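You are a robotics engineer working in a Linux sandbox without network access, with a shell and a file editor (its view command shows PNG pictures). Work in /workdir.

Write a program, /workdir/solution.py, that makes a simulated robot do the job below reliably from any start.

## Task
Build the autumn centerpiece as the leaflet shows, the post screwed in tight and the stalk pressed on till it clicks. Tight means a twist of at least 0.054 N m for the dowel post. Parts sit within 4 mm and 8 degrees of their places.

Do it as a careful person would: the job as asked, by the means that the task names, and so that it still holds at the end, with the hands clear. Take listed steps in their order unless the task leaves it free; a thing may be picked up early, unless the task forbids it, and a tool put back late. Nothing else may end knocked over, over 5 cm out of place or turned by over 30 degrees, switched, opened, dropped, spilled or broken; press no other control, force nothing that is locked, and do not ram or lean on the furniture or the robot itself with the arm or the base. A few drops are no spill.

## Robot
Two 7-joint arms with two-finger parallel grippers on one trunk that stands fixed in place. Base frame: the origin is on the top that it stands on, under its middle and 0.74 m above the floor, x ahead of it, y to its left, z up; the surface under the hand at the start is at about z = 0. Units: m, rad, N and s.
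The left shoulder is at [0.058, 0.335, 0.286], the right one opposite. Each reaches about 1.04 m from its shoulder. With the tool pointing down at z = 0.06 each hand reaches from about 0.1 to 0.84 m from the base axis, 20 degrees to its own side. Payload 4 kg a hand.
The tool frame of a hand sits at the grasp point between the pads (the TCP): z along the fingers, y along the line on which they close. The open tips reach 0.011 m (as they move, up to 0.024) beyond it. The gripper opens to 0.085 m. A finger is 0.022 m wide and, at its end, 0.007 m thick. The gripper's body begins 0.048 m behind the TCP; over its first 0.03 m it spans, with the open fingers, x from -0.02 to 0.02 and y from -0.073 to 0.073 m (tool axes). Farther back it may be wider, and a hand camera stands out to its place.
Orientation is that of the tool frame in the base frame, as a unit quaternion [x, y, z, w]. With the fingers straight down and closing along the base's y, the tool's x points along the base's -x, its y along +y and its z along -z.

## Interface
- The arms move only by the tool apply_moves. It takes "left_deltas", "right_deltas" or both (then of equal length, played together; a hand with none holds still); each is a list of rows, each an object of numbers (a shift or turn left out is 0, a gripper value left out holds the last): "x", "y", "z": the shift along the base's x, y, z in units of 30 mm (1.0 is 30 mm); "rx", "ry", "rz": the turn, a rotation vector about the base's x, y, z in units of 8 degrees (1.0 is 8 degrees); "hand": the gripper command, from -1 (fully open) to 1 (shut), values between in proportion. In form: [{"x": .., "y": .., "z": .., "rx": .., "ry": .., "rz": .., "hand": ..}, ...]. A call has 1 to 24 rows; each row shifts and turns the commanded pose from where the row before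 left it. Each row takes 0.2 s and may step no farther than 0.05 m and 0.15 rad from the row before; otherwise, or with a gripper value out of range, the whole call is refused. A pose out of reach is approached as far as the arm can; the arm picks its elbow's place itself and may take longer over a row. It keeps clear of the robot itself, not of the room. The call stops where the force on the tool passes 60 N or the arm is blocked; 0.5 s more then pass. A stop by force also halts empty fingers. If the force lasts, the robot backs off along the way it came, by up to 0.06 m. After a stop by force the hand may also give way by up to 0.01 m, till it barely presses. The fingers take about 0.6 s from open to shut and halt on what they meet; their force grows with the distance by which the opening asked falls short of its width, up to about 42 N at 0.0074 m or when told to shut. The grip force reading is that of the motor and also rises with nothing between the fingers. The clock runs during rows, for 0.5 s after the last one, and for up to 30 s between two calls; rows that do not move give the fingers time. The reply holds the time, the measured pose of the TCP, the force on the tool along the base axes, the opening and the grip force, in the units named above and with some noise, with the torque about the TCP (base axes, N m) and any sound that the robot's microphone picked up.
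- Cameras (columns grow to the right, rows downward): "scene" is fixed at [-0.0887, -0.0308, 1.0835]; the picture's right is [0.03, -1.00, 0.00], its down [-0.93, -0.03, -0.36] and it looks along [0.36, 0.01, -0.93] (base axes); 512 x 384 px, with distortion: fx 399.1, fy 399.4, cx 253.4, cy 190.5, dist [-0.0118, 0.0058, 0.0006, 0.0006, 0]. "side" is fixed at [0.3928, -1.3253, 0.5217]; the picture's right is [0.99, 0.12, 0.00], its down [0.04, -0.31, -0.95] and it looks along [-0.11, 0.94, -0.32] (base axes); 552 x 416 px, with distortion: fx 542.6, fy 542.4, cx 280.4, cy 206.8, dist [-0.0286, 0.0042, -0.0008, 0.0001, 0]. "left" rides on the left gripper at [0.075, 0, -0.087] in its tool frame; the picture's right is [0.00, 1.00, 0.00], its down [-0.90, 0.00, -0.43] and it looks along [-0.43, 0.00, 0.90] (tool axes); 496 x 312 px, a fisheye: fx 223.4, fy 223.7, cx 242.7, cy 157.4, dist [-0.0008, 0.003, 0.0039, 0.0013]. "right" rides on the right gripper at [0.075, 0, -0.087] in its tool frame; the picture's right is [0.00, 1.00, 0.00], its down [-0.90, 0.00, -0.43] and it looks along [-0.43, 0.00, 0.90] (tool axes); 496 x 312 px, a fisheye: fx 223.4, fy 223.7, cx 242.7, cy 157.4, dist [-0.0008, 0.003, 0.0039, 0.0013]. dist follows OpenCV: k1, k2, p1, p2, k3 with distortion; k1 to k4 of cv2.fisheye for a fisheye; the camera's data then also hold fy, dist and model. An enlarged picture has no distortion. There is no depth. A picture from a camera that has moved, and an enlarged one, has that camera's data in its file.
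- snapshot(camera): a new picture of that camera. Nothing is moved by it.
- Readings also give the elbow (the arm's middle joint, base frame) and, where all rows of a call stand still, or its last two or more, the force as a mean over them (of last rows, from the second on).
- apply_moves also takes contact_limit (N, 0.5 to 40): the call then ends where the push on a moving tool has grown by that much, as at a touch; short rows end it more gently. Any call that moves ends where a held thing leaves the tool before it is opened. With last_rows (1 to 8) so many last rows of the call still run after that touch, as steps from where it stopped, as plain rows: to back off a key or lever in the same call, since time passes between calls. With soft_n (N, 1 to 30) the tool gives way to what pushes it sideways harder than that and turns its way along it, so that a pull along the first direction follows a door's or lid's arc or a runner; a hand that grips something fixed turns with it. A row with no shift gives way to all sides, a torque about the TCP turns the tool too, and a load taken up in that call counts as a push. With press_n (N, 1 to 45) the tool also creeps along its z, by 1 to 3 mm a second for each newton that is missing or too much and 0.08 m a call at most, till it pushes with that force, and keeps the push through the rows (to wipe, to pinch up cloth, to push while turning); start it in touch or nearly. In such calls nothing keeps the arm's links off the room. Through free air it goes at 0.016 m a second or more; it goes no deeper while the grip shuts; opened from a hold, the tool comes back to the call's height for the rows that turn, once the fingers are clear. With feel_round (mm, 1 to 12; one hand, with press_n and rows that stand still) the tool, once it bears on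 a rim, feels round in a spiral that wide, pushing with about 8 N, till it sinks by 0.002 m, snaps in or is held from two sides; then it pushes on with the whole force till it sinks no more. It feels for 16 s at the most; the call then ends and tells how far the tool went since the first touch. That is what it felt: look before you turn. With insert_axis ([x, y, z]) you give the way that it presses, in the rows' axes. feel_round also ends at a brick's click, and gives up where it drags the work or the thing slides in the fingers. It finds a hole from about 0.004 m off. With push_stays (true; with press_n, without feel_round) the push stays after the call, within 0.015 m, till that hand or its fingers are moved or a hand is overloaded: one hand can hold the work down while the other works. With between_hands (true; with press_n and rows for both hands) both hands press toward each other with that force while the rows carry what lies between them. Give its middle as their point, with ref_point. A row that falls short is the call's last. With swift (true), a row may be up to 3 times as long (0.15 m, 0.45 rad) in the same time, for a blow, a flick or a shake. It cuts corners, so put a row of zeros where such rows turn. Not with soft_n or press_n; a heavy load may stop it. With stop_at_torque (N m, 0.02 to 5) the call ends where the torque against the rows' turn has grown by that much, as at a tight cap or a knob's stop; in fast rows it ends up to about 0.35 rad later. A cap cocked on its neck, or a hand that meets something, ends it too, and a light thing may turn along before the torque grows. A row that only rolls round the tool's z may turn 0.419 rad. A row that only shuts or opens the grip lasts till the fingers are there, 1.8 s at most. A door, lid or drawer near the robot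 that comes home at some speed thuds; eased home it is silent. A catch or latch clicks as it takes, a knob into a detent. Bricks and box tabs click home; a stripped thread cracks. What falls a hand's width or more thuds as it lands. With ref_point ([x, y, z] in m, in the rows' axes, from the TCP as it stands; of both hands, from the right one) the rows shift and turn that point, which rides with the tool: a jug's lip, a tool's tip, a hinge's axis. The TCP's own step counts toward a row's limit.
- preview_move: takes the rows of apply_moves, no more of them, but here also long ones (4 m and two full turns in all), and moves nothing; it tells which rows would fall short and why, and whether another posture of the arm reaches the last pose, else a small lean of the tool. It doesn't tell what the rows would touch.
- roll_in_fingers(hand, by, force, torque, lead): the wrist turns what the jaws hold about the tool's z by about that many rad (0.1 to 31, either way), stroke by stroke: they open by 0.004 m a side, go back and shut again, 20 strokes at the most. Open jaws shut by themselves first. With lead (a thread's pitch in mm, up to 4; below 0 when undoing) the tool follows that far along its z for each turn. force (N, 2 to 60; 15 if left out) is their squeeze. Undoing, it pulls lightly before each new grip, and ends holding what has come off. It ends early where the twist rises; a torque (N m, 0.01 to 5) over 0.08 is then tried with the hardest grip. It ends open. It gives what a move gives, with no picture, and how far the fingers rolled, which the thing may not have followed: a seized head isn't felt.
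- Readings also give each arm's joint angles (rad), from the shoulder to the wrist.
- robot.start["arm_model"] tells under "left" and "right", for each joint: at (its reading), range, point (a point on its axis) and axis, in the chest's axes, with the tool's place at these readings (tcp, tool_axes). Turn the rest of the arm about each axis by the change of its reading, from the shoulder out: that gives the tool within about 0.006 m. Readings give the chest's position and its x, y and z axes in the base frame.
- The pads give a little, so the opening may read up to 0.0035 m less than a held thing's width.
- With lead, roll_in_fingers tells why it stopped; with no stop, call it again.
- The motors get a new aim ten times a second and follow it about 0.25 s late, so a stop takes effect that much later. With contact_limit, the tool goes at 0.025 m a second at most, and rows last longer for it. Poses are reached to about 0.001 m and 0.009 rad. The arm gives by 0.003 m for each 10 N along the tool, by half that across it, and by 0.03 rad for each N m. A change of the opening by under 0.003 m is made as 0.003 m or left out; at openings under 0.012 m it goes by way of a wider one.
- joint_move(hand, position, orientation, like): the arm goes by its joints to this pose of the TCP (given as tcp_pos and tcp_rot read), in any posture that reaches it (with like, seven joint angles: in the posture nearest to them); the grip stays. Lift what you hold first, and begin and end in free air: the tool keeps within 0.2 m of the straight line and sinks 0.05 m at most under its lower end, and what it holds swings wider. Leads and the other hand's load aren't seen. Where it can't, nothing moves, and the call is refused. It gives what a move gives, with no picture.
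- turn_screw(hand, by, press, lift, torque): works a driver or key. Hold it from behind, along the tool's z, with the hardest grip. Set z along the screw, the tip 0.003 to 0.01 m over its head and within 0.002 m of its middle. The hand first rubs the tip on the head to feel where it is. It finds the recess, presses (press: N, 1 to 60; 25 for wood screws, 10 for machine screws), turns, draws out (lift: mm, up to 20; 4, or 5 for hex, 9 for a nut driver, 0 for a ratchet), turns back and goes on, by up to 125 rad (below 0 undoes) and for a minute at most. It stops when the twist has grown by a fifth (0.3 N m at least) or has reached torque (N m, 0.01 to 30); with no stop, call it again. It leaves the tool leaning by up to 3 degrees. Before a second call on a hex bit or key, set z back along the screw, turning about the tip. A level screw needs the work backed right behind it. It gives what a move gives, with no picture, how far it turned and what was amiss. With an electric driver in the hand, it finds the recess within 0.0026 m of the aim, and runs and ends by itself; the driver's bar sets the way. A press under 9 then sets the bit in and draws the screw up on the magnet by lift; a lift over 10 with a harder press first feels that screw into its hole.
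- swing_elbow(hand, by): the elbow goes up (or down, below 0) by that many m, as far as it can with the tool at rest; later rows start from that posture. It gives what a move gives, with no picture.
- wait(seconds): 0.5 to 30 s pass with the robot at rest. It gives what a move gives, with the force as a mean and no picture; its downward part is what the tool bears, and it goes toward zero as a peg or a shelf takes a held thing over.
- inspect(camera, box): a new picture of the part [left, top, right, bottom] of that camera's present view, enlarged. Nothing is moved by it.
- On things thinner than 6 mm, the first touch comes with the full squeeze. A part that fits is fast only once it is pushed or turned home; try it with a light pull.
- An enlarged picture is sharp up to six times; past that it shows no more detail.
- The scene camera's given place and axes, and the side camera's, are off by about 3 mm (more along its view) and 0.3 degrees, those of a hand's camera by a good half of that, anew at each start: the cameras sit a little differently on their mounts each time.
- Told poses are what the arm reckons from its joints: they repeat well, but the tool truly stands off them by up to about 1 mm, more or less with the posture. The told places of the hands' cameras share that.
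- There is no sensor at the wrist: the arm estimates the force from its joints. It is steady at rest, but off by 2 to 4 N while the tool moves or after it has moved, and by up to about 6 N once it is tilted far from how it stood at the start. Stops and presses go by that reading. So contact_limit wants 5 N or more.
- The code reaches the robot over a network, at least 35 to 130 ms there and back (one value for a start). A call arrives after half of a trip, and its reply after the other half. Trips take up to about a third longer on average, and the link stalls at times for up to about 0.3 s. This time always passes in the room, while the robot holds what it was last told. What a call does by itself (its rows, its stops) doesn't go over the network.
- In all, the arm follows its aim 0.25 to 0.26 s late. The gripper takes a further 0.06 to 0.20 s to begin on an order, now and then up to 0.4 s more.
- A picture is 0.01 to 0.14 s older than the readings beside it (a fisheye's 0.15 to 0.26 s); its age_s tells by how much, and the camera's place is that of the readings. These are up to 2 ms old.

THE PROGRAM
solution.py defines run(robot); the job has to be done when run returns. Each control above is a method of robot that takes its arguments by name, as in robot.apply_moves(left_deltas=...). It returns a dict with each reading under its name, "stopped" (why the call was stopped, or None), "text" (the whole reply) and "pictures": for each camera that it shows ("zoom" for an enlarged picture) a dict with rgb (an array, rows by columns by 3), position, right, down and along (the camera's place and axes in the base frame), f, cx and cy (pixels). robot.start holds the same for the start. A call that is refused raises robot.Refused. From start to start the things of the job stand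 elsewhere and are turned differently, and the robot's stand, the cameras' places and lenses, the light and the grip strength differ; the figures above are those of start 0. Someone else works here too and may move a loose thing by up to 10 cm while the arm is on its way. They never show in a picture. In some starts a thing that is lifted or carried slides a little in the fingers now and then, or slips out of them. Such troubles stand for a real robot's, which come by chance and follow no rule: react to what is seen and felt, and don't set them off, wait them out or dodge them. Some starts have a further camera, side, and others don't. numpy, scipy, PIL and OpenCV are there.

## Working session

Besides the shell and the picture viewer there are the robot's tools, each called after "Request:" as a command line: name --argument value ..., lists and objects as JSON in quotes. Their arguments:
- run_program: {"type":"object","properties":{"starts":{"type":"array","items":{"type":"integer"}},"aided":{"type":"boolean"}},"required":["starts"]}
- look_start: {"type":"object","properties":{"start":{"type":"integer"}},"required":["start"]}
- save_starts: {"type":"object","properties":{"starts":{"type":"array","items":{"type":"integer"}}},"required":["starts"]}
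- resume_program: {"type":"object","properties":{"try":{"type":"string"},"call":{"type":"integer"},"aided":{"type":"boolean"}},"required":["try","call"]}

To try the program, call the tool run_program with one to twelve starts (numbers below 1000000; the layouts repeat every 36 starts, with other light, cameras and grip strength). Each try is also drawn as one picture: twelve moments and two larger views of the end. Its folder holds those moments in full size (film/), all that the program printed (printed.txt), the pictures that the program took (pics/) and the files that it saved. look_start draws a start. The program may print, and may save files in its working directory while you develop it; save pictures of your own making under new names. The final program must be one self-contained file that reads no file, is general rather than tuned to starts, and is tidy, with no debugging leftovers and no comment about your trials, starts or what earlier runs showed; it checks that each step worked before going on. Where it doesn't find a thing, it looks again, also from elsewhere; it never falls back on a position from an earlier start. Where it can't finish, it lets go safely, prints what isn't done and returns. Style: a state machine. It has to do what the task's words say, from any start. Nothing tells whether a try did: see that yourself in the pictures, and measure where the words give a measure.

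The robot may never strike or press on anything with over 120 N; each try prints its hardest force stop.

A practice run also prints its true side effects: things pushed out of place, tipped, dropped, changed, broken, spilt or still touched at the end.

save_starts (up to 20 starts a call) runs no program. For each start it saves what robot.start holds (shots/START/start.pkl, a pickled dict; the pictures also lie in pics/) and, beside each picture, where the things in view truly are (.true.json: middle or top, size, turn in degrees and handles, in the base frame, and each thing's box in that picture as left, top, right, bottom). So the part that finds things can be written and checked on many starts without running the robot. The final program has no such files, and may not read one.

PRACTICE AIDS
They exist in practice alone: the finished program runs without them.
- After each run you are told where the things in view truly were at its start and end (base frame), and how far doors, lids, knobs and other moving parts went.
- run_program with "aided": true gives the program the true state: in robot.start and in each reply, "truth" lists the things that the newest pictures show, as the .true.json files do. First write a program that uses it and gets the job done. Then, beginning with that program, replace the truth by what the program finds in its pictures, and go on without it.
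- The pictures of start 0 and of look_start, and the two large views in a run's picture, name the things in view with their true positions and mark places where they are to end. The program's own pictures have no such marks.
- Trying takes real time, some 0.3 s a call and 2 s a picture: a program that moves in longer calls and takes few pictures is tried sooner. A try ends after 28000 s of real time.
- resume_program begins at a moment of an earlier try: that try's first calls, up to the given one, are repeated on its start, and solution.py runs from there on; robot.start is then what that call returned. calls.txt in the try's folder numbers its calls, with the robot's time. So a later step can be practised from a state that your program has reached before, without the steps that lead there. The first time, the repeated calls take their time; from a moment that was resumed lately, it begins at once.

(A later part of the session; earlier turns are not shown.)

```bash
cd /workdir; wc -l src/*.py; cat src/g_job.py
```

```text
    93 src/a_geo.py
   164 src/b_kit.py
    58 src/c0_colours.py
   318 src/c_vision.py
   233 src/d1_room.py
   291 src/d2_find.py
   281 src/e_arm.py
   246 src/f_plan.py
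   577 src/g_job.py
  2261 total


# ---------------------------------------------------------------- the job

@dataclass
class Step:
    kind: Kind
    hole: str
    foot: float     # the height of its foot when it sits
    guide: Kind     # what it goes into or onto

    @property
    def name(self):
        return f'{self.kind.name} at {self.hole}'

    @property
    def mouth(self):
        """The height of its foot when it begins to enter."""
        return {PLANK: 0.031, POST: 0.159, HOLDER: 0.053}[self.guide]

    def seat(self, room):
        return room.plank @ Pose([HOLES[self.hole][0] * MM, HOLES[self.hole][1] * MM, self.foot])


STEPS = [Step(kind, hole, foot * MM, guide) for kind, hole, foot, guide in (
    (POST, 'post', 21, PLANK), (LARGE_LEAF, 'post', 31, POST), (ORANGE, 'post', 36, POST),
    (SMALL_LEAF, 'post', 78, POST), (LILAC, 'post', 83, POST), (CREAM, 'post', 118, POST), (STALK, 'post', 146, POST),
    (CONE, 'cone left', 14, PLANK), (CONE, 'cone right', 14, PLANK),
    (HOLDER, 'holder left', 21, PLANK), (HOLDER, 'holder right', 21, PLANK),
    (YELLOW, 'dahlia middle', 15, PLANK), (RED, 'dahlia left', 15, PLANK), (PINK, 'dahlia right', 15, PLANK),
    (CANDLE, 'holder left', 35, HOLDER), (CANDLE, 'holder right', 35, HOLDER))]
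TRIES = 10                       # troubles that one step may run into
NUDGES = [(0.0, 0.0)] * 2 + [radius * heading(np.array(angle * DEG))[:2] for radius, angles in
                             ((1.5 * MM, (0, 180, 60, 240, 120, 300)), (3 * MM, (0, 180, 90, 270))) for angle in angles]


class PlankMoved(Trouble):
    """What a part is to enter wasn't seen at its place."""


class PartMoved(Trouble):
    """A part wasn't seen between the open fingers."""


class Builder:
    """The state machine. Each state is a method that does its part and returns the next state."""

    def __init__(self, robot):
        self.robot, self.room = robot, Room()
        self.left, self.right = Arm(robot, 'left'), Arm(robot, 'right')
        self.left.other, self.right.other = self.right, self.left
        self.arm = self.right
        self.todo, self.random = list(STEPS), np.random.default_rng(0)
        self.trouble, self.troubles = None, 0      # the last one, and how many there were in this step
        self.part = None             # the loose part that is next
        self.steady = False          # whether a second close look found it unmoved
        self.last_seen = None        # the point from which it went missing
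        self.views = []              # close pictures of it, later of where it is to go
        self.rim_offset = 0.0        # how much higher than it is the hand's camera sees that place
        self.pick = self.place = None
        self.stopover = None         # where it is to be set down first, if anywhere

    def run(self):
        state = self.calibrate
        while state is not None and self.troubles < 2 * TRIES:
            try:
                state = state()
            except (Trouble, self.robot.Refused) as trouble:
                print(f'{state.__name__}: {trouble}')
                self.trouble, self.troubles = trouble, self.troubles + 1
                state = self.recover
        for step in self.todo:
            print(f'not done: {step.name}')

    @property
    def step(self):
        return self.todo[0]

    @property
    def seat(self):
        return self.stopover or self.step.seat(self.room)

    # ------------------------------------------------------------ states that find things

    def calibrate(self):
        for arm in (self.left, self.right):
            arm.calibrate()
        return self.survey

    def survey(self):
        """Finds the trays, the plank, the leaflet and the parts from high above."""
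        room, shots = self.room, {self.left: [], self.right: []}
        for arm, y in ((self.right, -0.33), (self.left, 0.03), (self.left, 0.24), (self.right, -0.12)):
            shots[arm] += self.look_down(arm, y)
        for arm, beyond, covered in ((self.left, 0.09, 0.34), (self.right, -0.17, 0.38)):
            y = find_tray(arm.side, shots[self.left] + shots[self.right]).pose.p[1] + beyond
            if abs(y) > covered:
                shots[arm] += self.look_down(arm, y)
        pictures = shots[self.left] + shots[self.right]
        for arm in shots:
            arm.cast = colour_cast(find_tray(arm.side, pictures).pose, shots[arm])
            for picture in shots[arm]:
                picture.recast(arm.cast)
        trays, plank = {arm.side: find_tray(arm.side, pictures) for arm in shots}, find_plank(pictures)
        if plank.score < SEEN or min(found.score for found in trays.values()) < SEEN - 0.15:
            raise Trouble('the plank or a tray was not found')
        room.trays, room.plank = {side: found.pose for side, found in trays.items()}, plank.pose
        room.leaflet = find_leaflet(room, pictures)
        take_stock(self.missing(), pictures, room)
        self.park(self.left)
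        return self.choose

    def resurvey(self):
        """Finds the plank anew when a hole or the post wasn't where it should be."""
        room, arm = self.room, self.arm
        pictures = [picture for by in (-0.12, 0.04) for picture in self.look_down(arm, room.plank.p[1] + by * arm.sign)]
        found = find_plank(pictures)
        if found.score > SEEN:
            reversed_ = found.pose.axes[:, 0] @ room.plank.axes[:, 0] < 0
            room.move_plank(found.pose @ Pose([0, 0, 0], spin(np.pi * reversed_ * UP)))
        return self.carry

    def choose(self):
        """Picks the part for the next step; of two alike, the one on the side of its hole."""
        if not self.todo:
            return self.finish
        self.stopover = None
        candidates = [part for part in self.room.loose if part.kind is self.step.kind]
        if not candidates:
            return self.search
        if self.part not in candidates:
            sides = [step.seat(self.room).p[1] for step in self.todo if step.kind is self.step.kind]
            self.part = max(candidates, key=lambda part: (sides[0] - np.mean(sides)) * part.middle[1])
        return self.locate

    def search(self):
        """Looks for a missing part from one place after another."""
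        start = self.seat.p if self.last_seen is None else self.last_seen
        points = [np.array([x, y, 0.02]) for x in (0.1, 0.3, 0.5) for y in np.arange(-0.65, 0.5, 0.22)]
        for point in sorted([np.r_[start[:2], 0.02]] + points, key=lambda point: np.linalg.norm((point - start)[:2])):
            viewpoint = self.viewpoint(point, 0.36, np.roll([0, 15, 30], -self.troubles) * DEG)
            if viewpoint is not None:
                self.arm.travel(viewpoint, self.room, OPEN)
                self.keep_track(self.arm.look(point, 0.25))
                if any(part.kind is self.step.kind for part in self.room.loose):
                    return self.choose
        self.room.mirages.clear()
        raise Trouble(f'the {self.step.kind.name} is nowhere to be seen')

    def locate(self):
        """Takes the part's exact pose from two close looks."""
        room, part, kind = self.room, self.part, self.part.kind
        point, former = part.pose.out(kind.bulk), replace(part)
        self.views = self.look_twice(part)
        fits = self.seen_near(part, [best_fit(kind, [part.pose], self.views, room)])
        if fits:
            part.pose = max(fits, key=likelihood).pose
            self.steady = isinstance(self.trouble, PartMoved) and overlap(part, former, 0.002)
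        else:
            room.loose.remove(part)
            room.mirages.append(part)
            self.last_seen = point
        take_stock(self.missing(), self.views, room)
        self.keep_track(self.arm.look(point, 0.2))
        if part not in room.loose:
            raise Trouble(f'the {kind.name} is not where it was')
        return self.plan

    def plan(self):
        """Chooses an arm and a grip that bring the part to its seat, or else to where a better grip is to be had."""
        room, part, seat = self.room, self.part, self.seat
        arms, good = (self.arm, self.arm.other), grips_of(part.kind)
        for arm in arms:
            if self.adopt(arm, plans(arm, room, part, seat, pick_options(arm, room, part, good)), 12):
                return self.grasp
        picks = {arm: list(pick_options(arm, room, part, grips_of(part.kind, awkward=True))) for arm in arms}
        for limit in (18 + 3 * self.troubles, np.inf):
            for arm in arms:
                direct = [ways for ways in picks[arm] if ways[0].grip.width == part.kind.width]
                if self.adopt(arm, plans(arm, room, part, seat, direct), limit):
                    return self.grasp
            for arm in arms:
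                places = stopovers(arm, room, part)
                for stopover in self.random.permutation(places) if self.troubles > 1 else places:
                    ways = [way for way in plans(arm, room, part, stopover, picks[arm][:12]) if way.cost < 2 * limit]
                    rested = Part(part.kind, stopover)
                    onward = (plans(hand, room, rested, seat, pick_options(hand, room, rested, good)) for hand in arms)
                    if ways and (limit == np.inf or any(more and more[0].cost < 12 for more in onward)):
                        if self.adopt(arm, ways, np.inf):
                            self.stopover = stopover
                            return self.grasp
        return self.drag

    # ------------------------------------------------------------ states that move parts

    def drag(self):
        """Gets a part on which no grip can be had out of its tight spot."""
        room, part = self.room, self.part
        strokes = [(start.cost + 2 * self.troubles * self.random.random(), arm, start, way)
                   for arm in (self.left, self.right) for start, way in drags(arm, room, part)]
        for _, arm, start, way in sorted(strokes, key=lambda stroke: stroke[0])[:8]:
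            self.use(arm)
            arm.set_fingers(start.opening)
            if arm.reaches(room, start.pose):
                arm.travel(arm.clear_of(room, start.pose), room)
                arm.go(start.pose, contact_limit=TOUCH)
                arm.set_fingers(0)
                arm.slide(start.pose.shifted(DRAG * way + 0.001 * UP), contact_limit=PUSH)
                arm.set_fingers(start.opening)
                part.pose = part.pose.shifted(arm.pose.p - start.pose.p)
                break
        raise Trouble(f'the {part.kind.name} lay where it could not be gripped')

    def grasp(self):
        arm, part, kind, pick, point = self.arm, self.part, self.part.kind, self.pick.pose, self.pick.grip.point
        away = unit(UP - pick.axes[:, 1] * pick.axes[2, 1])
        height = max(prism[-1] for prism in part_prisms(part)) - pick.out(hand_balls(OPEN)[:, :3])[:, 2].min()
        arm.travel(pick.shifted(max(height + 0.015, 0.03) * away), self.room, self.pick.opening)
        view, blockers = arm.look(part.middle, kind.size + 0.012), self.room.blockers(kind, part.pose.out(kind.bulk))
        if self.room.in_view(part, view) > 0.4 and not self.steady:
            now = fit_part(kind, part.pose, freedom((3, 3, 0.7)), [view], blockers=blockers)
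            if now.score < SEEN - 0.1 or np.linalg.norm(now.pose.p - part.pose.p) > 0.004:
                raise PartMoved(f'the {kind.name} has moved')
            motions = 0.25 * resting_freedom(kind, part.pose)
            pose = fit_part(kind, part.pose, motions, self.views + [view], blockers=blockers).pose
            pick, part.pose = pick.shifted(pose.out(point) - part.pose.out(point)), pose
        arm.go(pick.shifted(0.014 * away), contact_limit=TOUCH)
        arm.go(pick.shifted(pick.p + 0.014 * away - arm.pose.p), contact_limit=TOUCH)
        tips = pick.out(hand_balls(self.pick.grip.width, tips_only=True)[:, :3])
        spare = (tips[:, 2] - self.room.floor(tips)).min() - 0.0005
        if 0.001 < spare < 0.004:           # a low part is taken as deep as the floor allows
            arm.slide(arm.aim.raised(-spare), contact_limit=TOUCH)
        arm.set_fingers(0)
        if not self.holds_it():
            arm.set_fingers(self.pick.opening)
            raise Trouble(f'the fingers missed the {kind.name}')
        inside = arm.pose.inverse() @ part.pose
        arm.load = Part(kind, inside.shifted([0, -inside.out(point)[1], 0]))
        self.room.loose.remove(part)
        if kind in (POST, STALK) and self.at_seat(part) and self.stopover is None:
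            return self.lower if kind is POST else self.press
        arm.go(arm.aim.raised(0.035), 0.01)
        self.see_load(anew=not kind.flat)
        return self.carry

    def carry(self):
        """Brings the part over its place and, on the way, takes two looks at what it is to enter."""
        arm, room = self.arm, self.room
        self.choose_place()
        if self.stopover is not None:
            arm.travel(arm.clear_of(room, self.place.pose.raised(0.02)), room)
            self.see_load()
            return self.set_down
        self.views = []
        for side in (1, -1):
            for peek in peeks(arm, room, self.entry().raised(0.02), self.mouth(), side)[:9:2]:
                if arm.reaches(room, peek):
                    arm.travel(peek, room)
                    self.views.append(arm.look(self.mouth(), 0.07))
                    break
        self.see_guide(4)
        self.see_load()
        self.choose_place()
        arm.travel(arm.clear_of(room, self.entry().raised(0.014), 0.003), room)
        arm.go(self.entry().raised(0.014), contact_limit=TOUCH)
        return self.insert

    def insert(self):
        """Feels for the hole; where the part lands on the rim it looks again and tries a little to one side."""
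        arm, step = self.arm, self.step
        arm.clicks = 0
        self.views.append(self.see_load())
        self.see_guide(1.5)
        for attempt, (along, across) in enumerate(NUDGES):
            entry = self.entry()
            if np.linalg.norm(rotvec(entry.axes @ self.place.pose.axes.T)) > 6 * DEG:
                raise Trouble(f'the {step.kind.name} has turned in the fingers')
            sideways = unit(entry.axes[:, 1] * [1, 1, 0])
            entry = entry.shifted(across * sideways + along * np.cross(UP, sideways))
            entry = arm.dock(entry, 0.005 if attempt else 0.012, arm.load.pose.p)
            self.push(entry.raised(-0.009), 0.0015, TOUCH if step.kind.peg and attempt < 2 else PUSH)
            if self.depth() > 0.005:
                return self.press if step.kind is STALK else self.lower
            self.views.append(self.see_load(standing=step.guide is not POST))
            self.see_guide(1.5)
            arm.go(arm.aim.raised(0.008))
        raise Trouble(f'the {step.kind.name} does not go in')

    def lower(self):
        """Guides the part down till it sits. On the post it may slide the last bit by itself."""
        arm, step, drop = self.arm, self.step, self.place.drop
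        for gap, pace in ((0.004, 0.005), (-0.004 if step.kind.enters and not drop else 0.0, 0.002)):
            down = step.foot + drop + gap - arm.held().pose.p[2]
            if down < -0.001 and self.push(arm.aim.raised(down), pace, PUSH):
                break
        if arm.held().pose.p[2] > step.foot + (0.025 if step.guide is POST else drop + 0.0055):
            self.see_load(standing=step.guide is not POST)
            raise Trouble(f'the {step.kind.name} sticks on its way down')
        if step.kind is not POST:
            return self.release
        return self.screw if arm.pose.axis[2] < -np.cos(3 * DEG) else self.leave

    def screw(self):
        """Turns the post in till the twist holds twice in a row."""
        arm, stops = self.arm, 0
        for _ in range(8):
            by, force, torque = (2, 25, 0.08) if stops else (20, 15, 0.07)
            reply = arm.call('roll_in_fingers', hand=arm.side, by=by, force=force, torque=torque, lead=1.0)
            stops = stops + 1 if 'twist' in (reply['stopped'] or '') else 0
            if stops == 2:
                return self.release
        raise Trouble('the post does not get tight')

    def press(self):
        """Presses the stalk on till it clicks."""
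        arm = self.arm
        for force in (22, 30, 38):
            if not arm.clicks:
                self.push(arm.aim.raised(self.step.foot - 0.012 - arm.held().pose.p[2]), 0.002, force)
        if not arm.clicks:
            raise Trouble('the stalk does not click')
        return self.release

    def release(self):
        """The post and the stalk were checked by their twist and click; the others get a look."""
        self.let_go(Part(self.step.kind, self.seat))
        return self.done if self.step.kind in (POST, STALK) else self.check

    def check(self):
        """Looks whether the part sits where it should; in doubt, twice more and for any pose that fits better."""
        room, kind = self.room, self.step.kind
        part = self.part = Part(kind, self.seat)
        room.loose.append(part)
        found = self.see_seated(part, [self.arm.look(part.middle, kind.size + 0.015)], 1)
        if found.support < SEEN or not sits(found, part):
            self.views = self.look_twice(part)
            found = self.see_seated(part, self.views, 1)
            rivals = self.seen_near(part, [self.see_seated(part, self.views, 4)])
            found = max([found] + [rival for rival in rivals if rival.support > found.support + 0.1], key=likelihood)
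        if not sits(found, part):
            raise Trouble(f'the {kind.name} does not sit')
        room.loose.remove(part)
        return self.done

    def done(self):
        self.room.built.append(Part(self.step.kind, self.seat))
        self.todo.pop(0)
        self.trouble, self.troubles, self.last_seen = None, 0, None
        return self.choose

    def set_down(self):
        """Stands or lays the part on its stopover."""
        self.choose_place()
        self.push(self.place.pose.raised(-0.006 if self.place.drop == 0 else 0.0), 0.004, TOUCH)
        return self.leave

    def leave(self):
        """Lets go of the part where it rests, to take it anew."""
        self.part = self.arm.held()
        self.let_go(self.part)
        self.room.loose.append(self.part)
        self.troubles += 1
        return self.choose if self.troubles <= TRIES else self.finish

    def recover(self):
        """Gets the hand clear after a trouble, and takes up the step again or gives up."""
        arm, room = self.arm, self.room
        arm.call('wait', seconds=1.0)
        lost = arm.load is not None and not self.holds_it()
        if lost:
            self.last_seen, arm.load = arm.held().middle, None
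        arm.slide(arm.clear_of(room, arm.pose), 0.015)
        if room.plank is None:
            return self.survey if self.troubles <= TRIES else None
        for hand in (arm, arm.other):
            if hand.tangled():
                hand.unwind(room.parking(hand).raised(0.09))
        if self.troubles > TRIES:
            self.stopover = arm.load and self.resting_place()
            return self.finish if arm.load is None else self.carry
        if lost and self.stopover is None and np.linalg.norm((self.last_seen - self.seat.p)[:2]) < 0.01:
            if self.step.kind not in (POST, STALK):
                return self.check
            room.loose.append(Part(self.step.kind, self.seat.raised(0.003)))
        if arm.load is None:
            return self.choose
        return self.resurvey if isinstance(self.trouble, PlankMoved) else self.carry

    def finish(self):
        for arm in (self.arm, self.arm.other):
            self.park(arm)

    # ------------------------------------------------------------ what the states share

    def missing(self):
        """The kinds still to be built that are neither known to lie somewhere nor in the hand."""
        kinds = [step.kind for step in self.todo]
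        for part in self.room.loose + [self.arm.load] * (self.arm.load is not None):
            if part.kind in kinds:
                kinds.remove(part.kind)
        return kinds

    def keep_track(self, picture):
        """Forgets loose parts that are gone from where the picture shows their places, and looks for missing ones."""
        room = self.room
        for part in list(room.loose):
            if room.in_view(part, picture) > 0.9 and fill_of(part, [picture]) < 0.15:
                if fit_resting(part.kind, part.pose, freedom((2, 2, 2)), [picture], room).support < 0.8:
                    room.loose.remove(part)
        take_stock(self.missing(), [picture], room)

    def seen_near(self, part, fits):
        """Of these fits and new ones, those near a part that both close pictures bear out, by colour or by edges."""
        kind, kept = part.kind, []
        for found in fits + sightings(kind, self.views, self.room, 2, stereo=True):
            seen = Part(kind, found.pose)
            fill = min(fill_of(seen, [view]) for view in self.views)
            borne_out = found.weakest + 0.6 * fill > SEEN - 0.05 and (fill > 0.3 or found.weakest > 0.85)
            if borne_out and found.score > SEEN and overlap(seen, part, 0.04):
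                kept.append(found)
        return kept

    def look_down(self, arm, y):
        axes = tool_axes(arm.sign * 90 * DEG, -9 * DEG)
        x = 0.31 - 0.03 * (self.troubles % 3)
        arm.travel(Pose([x, y, 0.47] - axes @ arm.mount.p, axes), self.room)
        return arm.look_wide()

    def look_twice(self, part):
        """Two close pictures of a part from a stride apart."""
        point, views = part.pose.out(part.kind.bulk), []
        leans = np.array([30, 15, 42, 0]) * DEG
        viewpoint = (self.viewpoint(point, 0.18 + part.kind.size, leans, STRIDE, part)
                     or self.viewpoint(point, 0.28 + part.kind.size, leans, STRIDE, part))
        if viewpoint is None:
            raise Trouble(f'there is no place from which to look at the {part.kind.name}')
        for side in (1, -1):
            self.arm.travel(viewpoint.shifted(side * STRIDE * viewpoint.axes[:, 1]), self.room, OPEN)
            views.append(self.arm.look(point, part.kind.size + 0.018))
        return views

    def park(self, arm):
        if np.linalg.norm(arm.pose.p - self.room.parking(arm).p) > 0.01:
            arm.travel(self.room.parking(arm), self.room)

    def use(self, arm):
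        if arm is not self.arm:
            self.park(self.arm)
            self.arm = arm

    def viewpoint(self, point, distance, leans, stride=0.0, subject=None):
        """A pose from which to look at a point, for the arm on that side if it can."""
        on_left = point[1] > np.mean([tray.p[1] for tray in self.room.trays.values()])
        for arm in (self.left, self.right) if on_left else (self.right, self.left):
            for pose in viewpoints(arm, self.room, point, distance, leans, stride, subject):
                self.use(arm)
                first, second = (pose.shifted(side * stride * pose.axes[:, 1]) for side in (1, -1))
                if arm.reaches(self.room, first, second):
                    return pose
        return None

    def adopt(self, arm, ways, limit):
        """Takes the best plan within a cost that the arm can follow; after troubles it varies its choice."""
        ways = sorted((way for way in ways if way.cost < limit),
                      key=lambda way: way.cost + max(self.troubles - 1, 0) * self.random.random())
        for way in ways[:3] + ways[3::4][:8]:
            self.use(arm)
            if arm.reaches(self.room, way.pick.pose) and arm.reaches(self.room, way.pick.pose, way.place.pose):
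                self.pick, self.place = way.pick, way.place
                return True
        return False

    def places_for(self, seat):
        """The ways to hold the hand at a seat, for the way that the part now lies in it."""
        grip = replace(self.pick.grip, pose=self.arm.load.pose.inverse())
        return place_options(self.arm, self.room, self.arm.load.kind, grip, seat, gap=-0.0015)

    def choose_place(self):
        arm, former = self.arm, self.place.pose
        options = self.places_for(self.seat)
        options.sort(key=lambda option: option.cost + 3 * np.linalg.norm(rotvec(option.pose.axes @ former.axes.T)))
        for option in options[:3] + options[3::5][:6]:
            if arm.reaches(self.room, option.pose):
                self.place = option
                return
        self.stopover = self.resting_place()
        raise Trouble(f'the {arm.load.kind.name} cannot be brought to its place in this grip')

    def resting_place(self):
        poses = [pose for pose in stopovers(self.arm, self.room, self.arm.held(), anyhow=True) if self.places_for(pose)]
        if not poses:
            raise Trouble(f'there is no place to set the {self.arm.load.kind.name} down')
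        return poses[0] if self.stopover is None else poses[self.random.integers(len(poses))]

    def mouth(self):
        return np.r_[self.seat.p[:2], self.step.mouth]

    def depth(self):
        """How far the held part has entered."""
        return self.step.mouth - self.arm.held().pose.p[2]

    def entry(self):
        """The tool's pose at which the held part stands upright with its foot at the mouth."""
        load = self.arm.load.pose
        axes = leaning(self.place.pose.axes @ load.axis).T @ self.place.pose.axes
        return Pose(self.mouth() - axes @ load.p, axes)

    def at_seat(self, part):
        off = self.seat.into(part.pose.p)
        return np.hypot(*off[:2]) < 0.004 and off[2] < 0.009 and part.pose.axis[2] > np.cos(8 * DEG)

    def holds_it(self):
        return abs(self.arm.width - self.pick.grip.width) < 0.0065

    def push(self, target, step, force):
        """Moves the held part toward a target. Returns whether it met that force on the way."""
        reply = self.arm.slide(target, step, contact_limit=force)
        if not self.holds_it() or 'left the tool' in (reply['stopped'] or ''):
            raise Trouble(f'the {self.arm.load.kind.name} has slipped')
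        return bool(reply['stopped'])

    def see_load(self, standing=False, anew=False):
        """Looks how the part lies in the fingers; it may be known to stand on its hole's rim. Returns the picture."""
        arm, kind = self.arm, self.arm.load.kind
        view = arm.look(arm.held().middle, kind.size + 0.02)
        guess = view.tool @ arm.load.pose
        if standing:
            best = fit_held(kind, guess.raised(self.step.mouth + self.rim_offset - guess.p[2]), view, 0.8, 0.3, 4)
        else:
            best = find_held(kind, guess, view, anew)
        if best.support > 0.5:
            arm.load.pose = view.tool.inverse() @ best.pose
        elif not standing:
            raise Trouble(f'the {kind.name} is not seen in the fingers')
        return view

    def see_guide(self, doubt):
        """Finds what the part is to enter in the close pictures, and moves the plank's pose along with it."""
        room, kind, mouth = self.room, self.step.guide, self.mouth()
        guides = [part for part in room.built + room.boards() if part.kind is kind]
        guide = min(guides, key=lambda part: np.linalg.norm(part.middle - mouth))
        motions = freedom((doubt, doubt, 0.8), (0, 0, 0.25 * doubt * kind.flat))
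        views = self.views[:2] + self.views[2:][-1:]
        found = fit_part(kind, guide.pose, motions, views, mouth, self.blockers(guide), 1.5)
        hidden = found.pose is guide.pose
        if found.support < 0.5 and not hidden:
            raise PlankMoved(f'the {kind.name} is not where it was')
        self.rim_offset = found.pose.p[2] - guide.pose.p[2]
        room.move_plank(found.pose @ guide.pose.inverse() @ room.plank)

    def blockers(self, subject):
        return [part for part in self.room.built + [Part(PLANK, self.room.plank)] if part.kind is not subject.kind]

    def see_seated(self, part, views, doubt):
        motions = doubt * freedom((1.2, 1.2, 2), (1.5, 1.5, 2 * part.kind.flat))
        return fit_part(part.kind, part.pose, motions, views, blockers=self.blockers(part))

    def let_go(self, part):
        """Opens and lifts the fingers straight off the part."""
        arm = self.arm
        arm.set_fingers(max(self.place.opening, min(arm.width + 0.008, OPEN)))
        arm.load = None
        lowest = arm.pose.out(hand_balls(OPEN)[:, :3])[:, 2].min()
        top = max([prism[-1] for prism in part_prisms(part)] + [self.step.mouth * (self.stopover is None)])
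        arm.go(arm.aim.raised(max(top + 0.015 - lowest, 0.03)), 0.015)


def sits(found, part):
    """Whether a fit shows a part on its seat, upright and, if it is a leaf, lengthwise."""
    off = found.pose.out(part.kind.bulk) - part.pose.out(part.kind.bulk)
    lengthwise = abs(found.pose.axes[:, 0] @ part.pose.axes[:, 0]) if part.kind.flat else 1
    return (found.score > SEEN and np.linalg.norm(off[:2]) < 0.005 and abs(off[2]) < 0.004
            and min(found.pose.axis[2], lengthwise) > np.cos(7 * DEG))


def run(robot):
    Builder(robot).run()
```

```bash
cd /workdir; cat src/a_geo.py src/b_kit.py src/c0_colours.py
```

```text
"""Builds the autumn centerpiece of the leaflet with a two-armed robot.

Lengths are metres in the base frame; tables of dimensions are written in millimetres.
"""
from dataclasses import dataclass, field, replace
from functools import cached_property, lru_cache

import cv2
import numpy as np
from scipy import ndimage
from scipy.optimize import linear_sum_assignment
from scipy.spatial.transform import Rotation

MM = 0.001
DEG = np.pi / 180
UP = np.array([0.0, 0.0, 1.0])


# ---------------------------------------------------------------- geometry

def unit(v):
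    v = np.asarray(v, float)
    return v / np.maximum(np.linalg.norm(v, axis=-1, keepdims=True), 1e-12)


def wrap(angle):
    return (angle + np.pi) % (2 * np.pi) - np.pi


def spin(rotation_vector):
    return Rotation.from_rotvec(rotation_vector).as_matrix()


def rotvec(matrix):
    return Rotation.from_matrix(matrix).as_rotvec()


def heading(angle):
    return np.stack([np.cos(angle), np.sin(angle), np.zeros_like(angle)], -1)


def leaning(axis):
    """The smallest turn that takes the vertical to this axis."""
    side = np.cross(UP, axis)
    if np.linalg.norm(side) < 1e-9:
        side = np.array([1.0, 0.0, 0.0])
    return spin(unit(side) * np.arccos(np.clip(axis[2], -1, 1)))


def tool_axes(yaw, tilt=0.0):
    """Fingers down. A tilt above 0 swings them toward the azimuth yaw, which lowers the camera."""
    return spin(np.multiply.outer(yaw, UP)) @ spin([0, -tilt, 0]) @ np.diag([-1.0, 1.0, -1.0])


def yaw_of(axes):
    return np.arctan2(-axes[..., 0, 1], axes[..., 1, 1])


class Pose:
    """A place and three axes (as columns)."""

    def __init__(self, p, axes=np.eye(3)):
        self.p, self.axes = np.array(p, float), np.array(axes, float)

    @property
    def axis(self):
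        return self.axes[:, 2]

    def out(self, local):
        return self.p + np.asarray(local) @ self.axes.T

    def into(self, point):
        return (np.asarray(point) - self.p) @ self.axes

    def __matmul__(self, other):
        return Pose(self.out(other.p), self.axes @ other.axes)

    def inverse(self):
        return Pose(-self.p @ self.axes, self.axes.T)

    def shifted(self, by):
        return Pose(self.p + by, self.axes)

    def raised(self, by):
        return self.shifted(by * UP)

    def toward(self, other, share):
        turn = spin(share * rotvec(other.axes @ self.axes.T))
        return Pose(self.p + share * (other.p - self.p), turn @ self.axes)


class Trouble(Exception):
    """A step did not work."""


# ---------------------------------------------------------------- the kit

@dataclass(eq=False)
class Kind:
    """A sort of thing. Its frame has the origin at its foot and z along its axis."""
    name: str
    colours: tuple               # none where it looks like the table
    profile: np.ndarray          # (height, radius, raggedness) from foot to top
    rims: np.ndarray             # of its holes: (x, y, z, radius)
    outline: np.ndarray = None   # (x, y) round a flat thing, counterclockwise
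    width: float = 0.0           # between the pads
    grip_at: float = 0.0         # height of the grip
    grip_depth: float = 0.0      # of that point behind the fingertips
    tilts: tuple = ()            # of the hand against the axis, best first
    enters: float = 0.0          # how deep it sits in its hole
    rests: tuple = ()            # the leans of its axis at which it may come to rest
    peg: float = 0.0             # the length of a peg of another colour at its foot

    @property
    def flat(self):
        return self.outline is not None

    @property
    def height(self):
        return self.profile[-1, 0]

    @property
    def radius(self):
        return self.profile[:, 1].max()

    @property
    def size(self):
        """The radius of a ball round it."""
        return np.hypot(self.profile[:, 0] - self.height / 2, self.profile[:, 1]).max()

    @cached_property
    def bulk(self):
        """The middle of its volume."""
        heights = np.linspace(0, self.height, 50)
        return np.average(heights, weights=self.radius_at(heights) ** 2) * UP

    @cached_property
    def body(self):
        """Points spread through its volume."""
        random = np.random.default_rng(0)
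        if self.flat:
            return np.c_[self.outline * random.uniform(0.4, 0.85, (len(self.outline), 1)),
                         np.full(len(self.outline), self.height)]
        points = random.uniform([-self.radius, -self.radius, 0], [self.radius, self.radius, self.height], (600, 3))
        return points[np.hypot(points[:, 0], points[:, 1]) < 0.85 * self.radius_at(points[:, 2])]

    @cached_property
    def skin(self):
        """The points of its surface that it may rest on."""
        if self.flat:
            return np.vstack([np.c_[self.outline, np.zeros(len(self.outline))], [0, 0, 0]])
        return np.vstack([z * UP + r * heading(np.arange(16) * np.pi / 8) for z, r, _ in self.profile])

    def radius_at(self, heights):
        return np.interp(heights, self.profile[:, 0], self.profile[:, 1], left=0, right=0)

    def depth_under(self, lean):
        """How far it reaches below the middle of its volume when its axis leans so."""
        z, r, _ = self.profile.T
        return ((self.bulk[2] - z) * np.cos(lean) + r * np.sin(lean)).max()


def make_kind(name, colours, profile, rims=(), outline=None, grip=(0, 0, 0), tilts=(), enters=0, rests=(0, 90), peg=0):
    profile = np.array([(*row, 0.2)[:3] for row in profile]) * MM
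    return Kind(name, tuple(colours.split()), profile, np.reshape(rims, (-1, 4)) * MM,
                None if outline is None else np.array(outline) * MM, *np.array(grip) * MM,
                tuple(np.multiply(tilts, DEG)), enters * MM, tuple(np.multiply(rests, DEG)), peg * MM)


def pumpkin(name, colours, radius, height, tilts):
    shape = [(0, 0.42), (0.02, 0.58), (0.08, 0.74), (0.18, 0.88), (0.33, 0.97), (0.5, 1.0)]
    shape += [(1 - z, r) for z, r in shape[-2::-1]]
    return make_kind(name, colours, [(z * height, r * radius * 0.98, 0.022 * radius) for z, r in shape],
                     [(0, 0, z, r) for z, r in ((0, 6.5), (1, 5.5), (height - 1, 5.5), (height, 6.5))],
                     grip=(2 * radius, height / 2, 8), tilts=tilts, rests=(0, 28, 75))


def leaf(name, colour, length, width):
    share = np.linspace(0, 1, 57)[:-1]
    lobes = np.sin(np.pi * share) ** 0.78 * (0.845 + 0.155 * abs(np.sin(7 * np.pi * share)))
    edge = np.c_[(length + 1.6) * (0.5 - share), (width + 1.6) / 2 * lobes]
    return make_kind(name, colour, [(0, length / 2), (5, length / 2)], [(0, 0, 0, 5.35), (0, 0, 5, 5.35)],
                     np.vstack([edge, -edge]), (width, 2.5, 4), (-24, -22, 34, 38, 44), rests=(0,))


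def dahlia(colour):
    profile = [(0, 2.4), (0.6, 3), (38, 3), (42, 5, 1), (44.5, 14.5, 2), (47, 18, 2), (53.5, 15.8, 1.5),
               (57.7, 10.8, 1.2), (60.3, 4.5, 1.2), (62, 0.5, 1.2)]
    return make_kind(f'{colour} dahlia', colour, profile, grip=(41, 50, 8), tilts=ANY_TILT, enters=16,
                     rests=(0, 70, 180), peg=38)


def board(name, colour, length, width, height, corner, rims=()):
    angles = np.linspace(0, np.pi / 2, 6)
    quarter = np.c_[length / 2 - corner + corner * np.cos(angles), width / 2 - corner + corner * np.sin(angles)]
    half = np.vstack([quarter, quarter[::-1] * [-1, 1]])
    return make_kind(name, colour, [(0, length / 2, 0.5), (height, length / 2, 0.5)], rims, np.vstack([half, -half]),
                     (width, 0, 0))


ANY_TILT = (20, 30, 10, 40, 0, 46, -15, -30, -40, -46, 55, -55, -65, 65, -75, -90)
POST = make_kind('post', '', [(0, 2.4), (0.6, 3), (10, 3), (10.01, 5), (137, 5, 0.35), (138, 4.2)],
                 grip=(10, 124, 14), tilts=(0,), enters=10, peg=10)
LARGE_LEAF, SMALL_LEAF = leaf('large leaf', 'green', 92, 48), leaf('small leaf', 'coral', 78, 40)
ORANGE = pumpkin('orange pumpkin', 'orange', 29, 42, (-24, 32, 38, -20, 44))
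LILAC = pumpkin('lilac pumpkin', 'lilac', 24, 35, (20, 30, 10, 40, 0, -10, -20, -30, 46, -40))
CREAM = pumpkin('cream pumpkin', 'cream paper', 19, 28, ANY_TILT)
STALK = make_kind('stalk', 'olive', [(0, 10.3), (21, 7), (30.5, 7.5)], [(0, 0, 0, 6)],
                  grip=(15, 20, 8), tilts=(-75, -60, -90, -45, -30, 30, 45, 60, 75, 90, 10, -105), enters=11,
                  rests=(0, 97, 180))
CONE = make_kind('cone', 'scales', [(0, 3.4), (0.6, 4), (17, 4), (17.01, 6, 1), (20, 11, 1), (24, 17, 1),
                                    (31, 20.3, 1), (41, 20.3, 1), (48, 18, 1), (55, 14.7, 1), (64, 8.3, 1),
                                    (68, 3.5, 1), (69, 1, 1)],
                 grip=(42.5, 32, 8), tilts=(30, 20, 40, 46, 55, 65, 10, 0) + ANY_TILT[6:], enters=17,
                 rests=(0, 104, 65), peg=17)
HOLDER = make_kind('holder', 'brass glare', [(0, 11.4), (0.6, 12), (10, 12), (10.01, 17), (14, 17), (14.01, 14.5),
                                             (28, 14.5), (32, 17)], [(0, 0, 32, 12.3), (0, 0, 31, 11.3)],
                   grip=(34, 24, 8), tilts=ANY_TILT, enters=10, rests=(0, 90, 180))
RED, YELLOW, PINK = dahlia('red'), dahlia('yellow'), dahlia('pink')
CANDLE = make_kind('candle', 'orange', [(0, 9.8), (0.7, 10.5), (98, 10.5), (108, 4), (108.01, 0.6), (116, 0.6)],
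                   grip=(21, 78, 10), tilts=ANY_TILT, enters=18)

# The plank's y points to its back. Each hole: x, y, radius at the mouth.
HOLES = {'post': (0, 15, 4.25), 'cone left': (-72, 32, 5.3), 'cone right': (72, 32, 5.3),
         'holder left': (-127.5, 0, 13.3), 'holder right': (127.5, 0, 13.3),
         'dahlia left': (-60, -40, 4.3), 'dahlia middle': (0, -46.5, 4.3), 'dahlia right': (60, -40, 4.3)}
PLANK = board('plank', 'walnut', 320, 130, 31, 22,
              [(0, 15, 31, 7.5)] + [(x, y, 31 - d, r - d) for x, y, r in HOLES.values() for d in (0, 1)])
TRAY = board('tray', 'pale', 280, 220, 9, 12)
LEAFLET = board('leaflet', 'paper cream', 420, 297, 0.5, 1)
POST_BLOCK, CANDLE_BLOCK, PEG_BLOCK, RISER = (board('block', 'pale', side, side, height, 1)
                                              for side, height in ((28, 22), (36, 19), (26, 17), (26, 9)))


@dataclass(eq=False)
class Part:
    kind: Kind
    pose: Pose

    @property
    def middle(self):
        return self.pose.out([0, 0, self.kind.height / 2])

    def covers(self, eye, points):
        """Whether it stands between the eye and these points."""
        kind, ends = self.kind, self.pose.into(points)
        sight = unit(self.pose.into(eye) - ends)
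        if kind.flat:
            crossing = ends + sight * (kind.height - ends[:, 2:]) / np.maximum(sight[:, 2:], 1e-3)
            xs, ys = kind.outline[:len(kind.outline) // 2 + 1][::-1].T
            within = abs(crossing[:, 1]) < np.interp(crossing[:, 0], xs, ys, left=0, right=0)
            return within & (ends[:, 2] < kind.height - 0.0005)
        nearest = ((kind.height / 2 * UP - ends) * sight).sum(1, keepdims=True)
        steps = np.maximum(nearest + np.linspace(-kind.size, kind.size, 40), 0.001)
        line = ends[:, None] + steps[..., None] * sight[:, None]
        radii = kind.radius_at(line[..., 2])
        return ((radii > 0) & (np.hypot(line[..., 0], line[..., 1]) < 1.06 * radii)).any(1)


# ---------------------------------------------------------------- colours

# Swatches: the colour, its log weight, and the middle and spread of warmth, tint, lightness and roughness.
SWATCHES = [
    ('other',   5.3, ( 0.50,  0.03, 5.32, -4.22), (0.13, 0.039, 0.14, 0.31)),
    ('other',   6.4, (-0.08, -0.01, 4.12, -3.58), (0.14, 0.072, 0.33, 0.57)),
    ('other',   9.0, ( 0.64,  0.03, 5.21, -3.31), (0.06, 0.027, 0.17, 0.61)),
    ('other',   8.2, (-0.19, -0.04, 4.71, -3.43), (0.05, 0.014, 0.20, 0.55)),
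    ('other',   9.6, (-0.19, -0.03, 4.63, -4.06), (0.07, 0.018, 0.17, 0.22)),
    ('other',   8.3, ( 0.65,  0.06, 4.88, -3.75), (0.09, 0.027, 0.24, 0.45)),
    ('other',  11.6, ( 0.66,  0.04, 5.14, -4.30), (0.07, 0.021, 0.18, 0.27)),
    ('other',   4.0, ( 0.64,  0.08, 4.77, -3.12), (0.20, 0.072, 0.43, 0.60)),
    ('other',  11.0, (-0.20, -0.04, 4.85, -4.27), (0.05, 0.014, 0.15, 0.16)),
    ('paper',   5.4, ( 0.18,  0.02, 4.90, -3.29), (0.07, 0.028, 0.31, 0.70)),
    ('paper',   8.7, ( 0.16,  0.01, 5.40, -4.30), (0.04, 0.011, 0.15, 0.18)),
    ('pale',    8.9, ( 0.43, -0.04, 5.37, -4.24), (0.06, 0.026, 0.13, 0.24)),
    ('pale',    4.1, ( 0.64, -0.04, 4.92, -2.68), (0.16, 0.044, 0.52, 0.60)),
    ('pale',    8.9, ( 0.57, -0.01, 5.02, -3.85), (0.07, 0.024, 0.23, 0.75)),
    ('walnut',  6.1, ( 0.35,  0.12, 4.74, -4.03), (0.09, 0.018, 0.22, 0.29)),
    ('walnut',  5.4, ( 0.42,  0.12, 4.33, -3.28), (0.19, 0.027, 0.37, 0.73)),
    ('green',   3.1, ( 0.59, -0.46, 3.64, -2.25), (0.15, 0.175, 0.39, 0.55)),
    ('green',   6.3, ( 0.34, -0.41, 4.78, -3.28), (0.10, 0.120, 0.19, 0.76)),
    ('coral',   4.8, ( 0.80,  0.54, 4.82, -3.20), (0.18, 0.091, 0.39, 0.75)),
    ('orange',  7.1, ( 1.56, -0.08, 4.90, -3.36), (0.15, 0.065, 0.19, 0.74)),
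    ('orange',  7.3, ( 0.89,  0.07, 5.35, -3.37), (0.13, 0.049, 0.14, 0.77)),
    ('orange',  2.2, ( 0.97,  0.39, 4.58, -2.75), (0.29, 0.171, 0.35, 0.67)),
    ('lilac',   6.7, (-0.06,  0.41, 4.90, -2.90), (0.08, 0.061, 0.30, 0.68)),
    ('lilac',   4.8, ( 0.18,  0.38, 4.13, -2.67), (0.13, 0.111, 0.25, 0.59)),
    ('cream',   5.7, ( 0.42, -0.03, 4.82, -2.84), (0.14, 0.032, 0.33, 0.55)),
    ('cream',   6.2, ( 0.26, -0.02, 5.41, -2.87), (0.05, 0.015, 0.21, 0.70)),
    ('olive',   6.3, ( 0.54, -0.10, 3.87, -2.51), (0.12, 0.040, 0.28, 0.67)),
    ('olive',   0.7, ( 0.60, -0.01, 3.44, -1.92), (0.13, 0.113, 0.60, 0.51)),
    ('olive',   9.2, ( 0.41, -0.07, 4.51, -3.04), (0.10, 0.026, 0.18, 0.56)),
    ('scales',  6.4, ( 0.41,  0.08, 4.07, -1.68), (0.08, 0.022, 0.32, 0.46)),
    ('scales',  2.9, ( 0.47,  0.11, 3.68, -1.02), (0.16, 0.076, 0.35, 0.49)),
    ('brass',   1.8, ( 1.83, -0.53, 4.65, -2.87), (0.11, 0.081, 0.07, 0.36)),
    ('brass',   4.1, ( 1.37, -0.25, 4.59, -2.52), (0.14, 0.064, 0.24, 0.64)),
    ('brass',   1.2, ( 0.62, -0.17, 5.26, -2.57), (0.25, 0.126, 0.49, 0.62)),
    ('brass',   0.0, ( 1.21,  0.29, 3.64, -1.96), (0.28, 0.144, 0.39, 0.65)),
    ('red',     4.8, ( 0.69,  0.73, 4.07, -2.30), (0.07, 0.062, 0.28, 0.52)),
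    ('red',     1.6, ( 0.60,  0.44, 4.20, -1.75), (0.22, 0.225, 0.43, 0.47)),
    ('yellow',  1.1, ( 0.80, -0.04, 3.81, -1.65), (0.17, 0.163, 0.71, 0.43)),
    ('yellow',  3.9, ( 1.17, -0.35, 4.35, -2.01), (0.12, 0.071, 0.27, 0.62)),
    ('pink',    4.2, ( 0.40,  0.84, 4.24, -1.96), (0.12, 0.236, 0.36, 0.59)),
]


def colour_shares(looks):
    """For each colour, a map of the chance that a pixel has it."""
    names, weights, middles, spreads = (np.array(column) for column in zip(*SWATCHES))
    terms = np.hstack([middles, np.full_like(middles, -0.5)]) / np.tile(spreads, 2) ** 2
    fits = terms.astype(np.float32) @ np.dstack([looks, looks ** 2]).reshape(-1, 8).T
    fits += (weights - 0.5 * ((middles / spreads) ** 2).sum(1))[:, None].astype(np.float32)
    fits = np.exp(np.maximum(fits - fits.max(0), -30))
    fits /= fits.sum(0)
    return {name: fits[names == name].sum(0).reshape(looks.shape[:2]) for name in set(names)}
```

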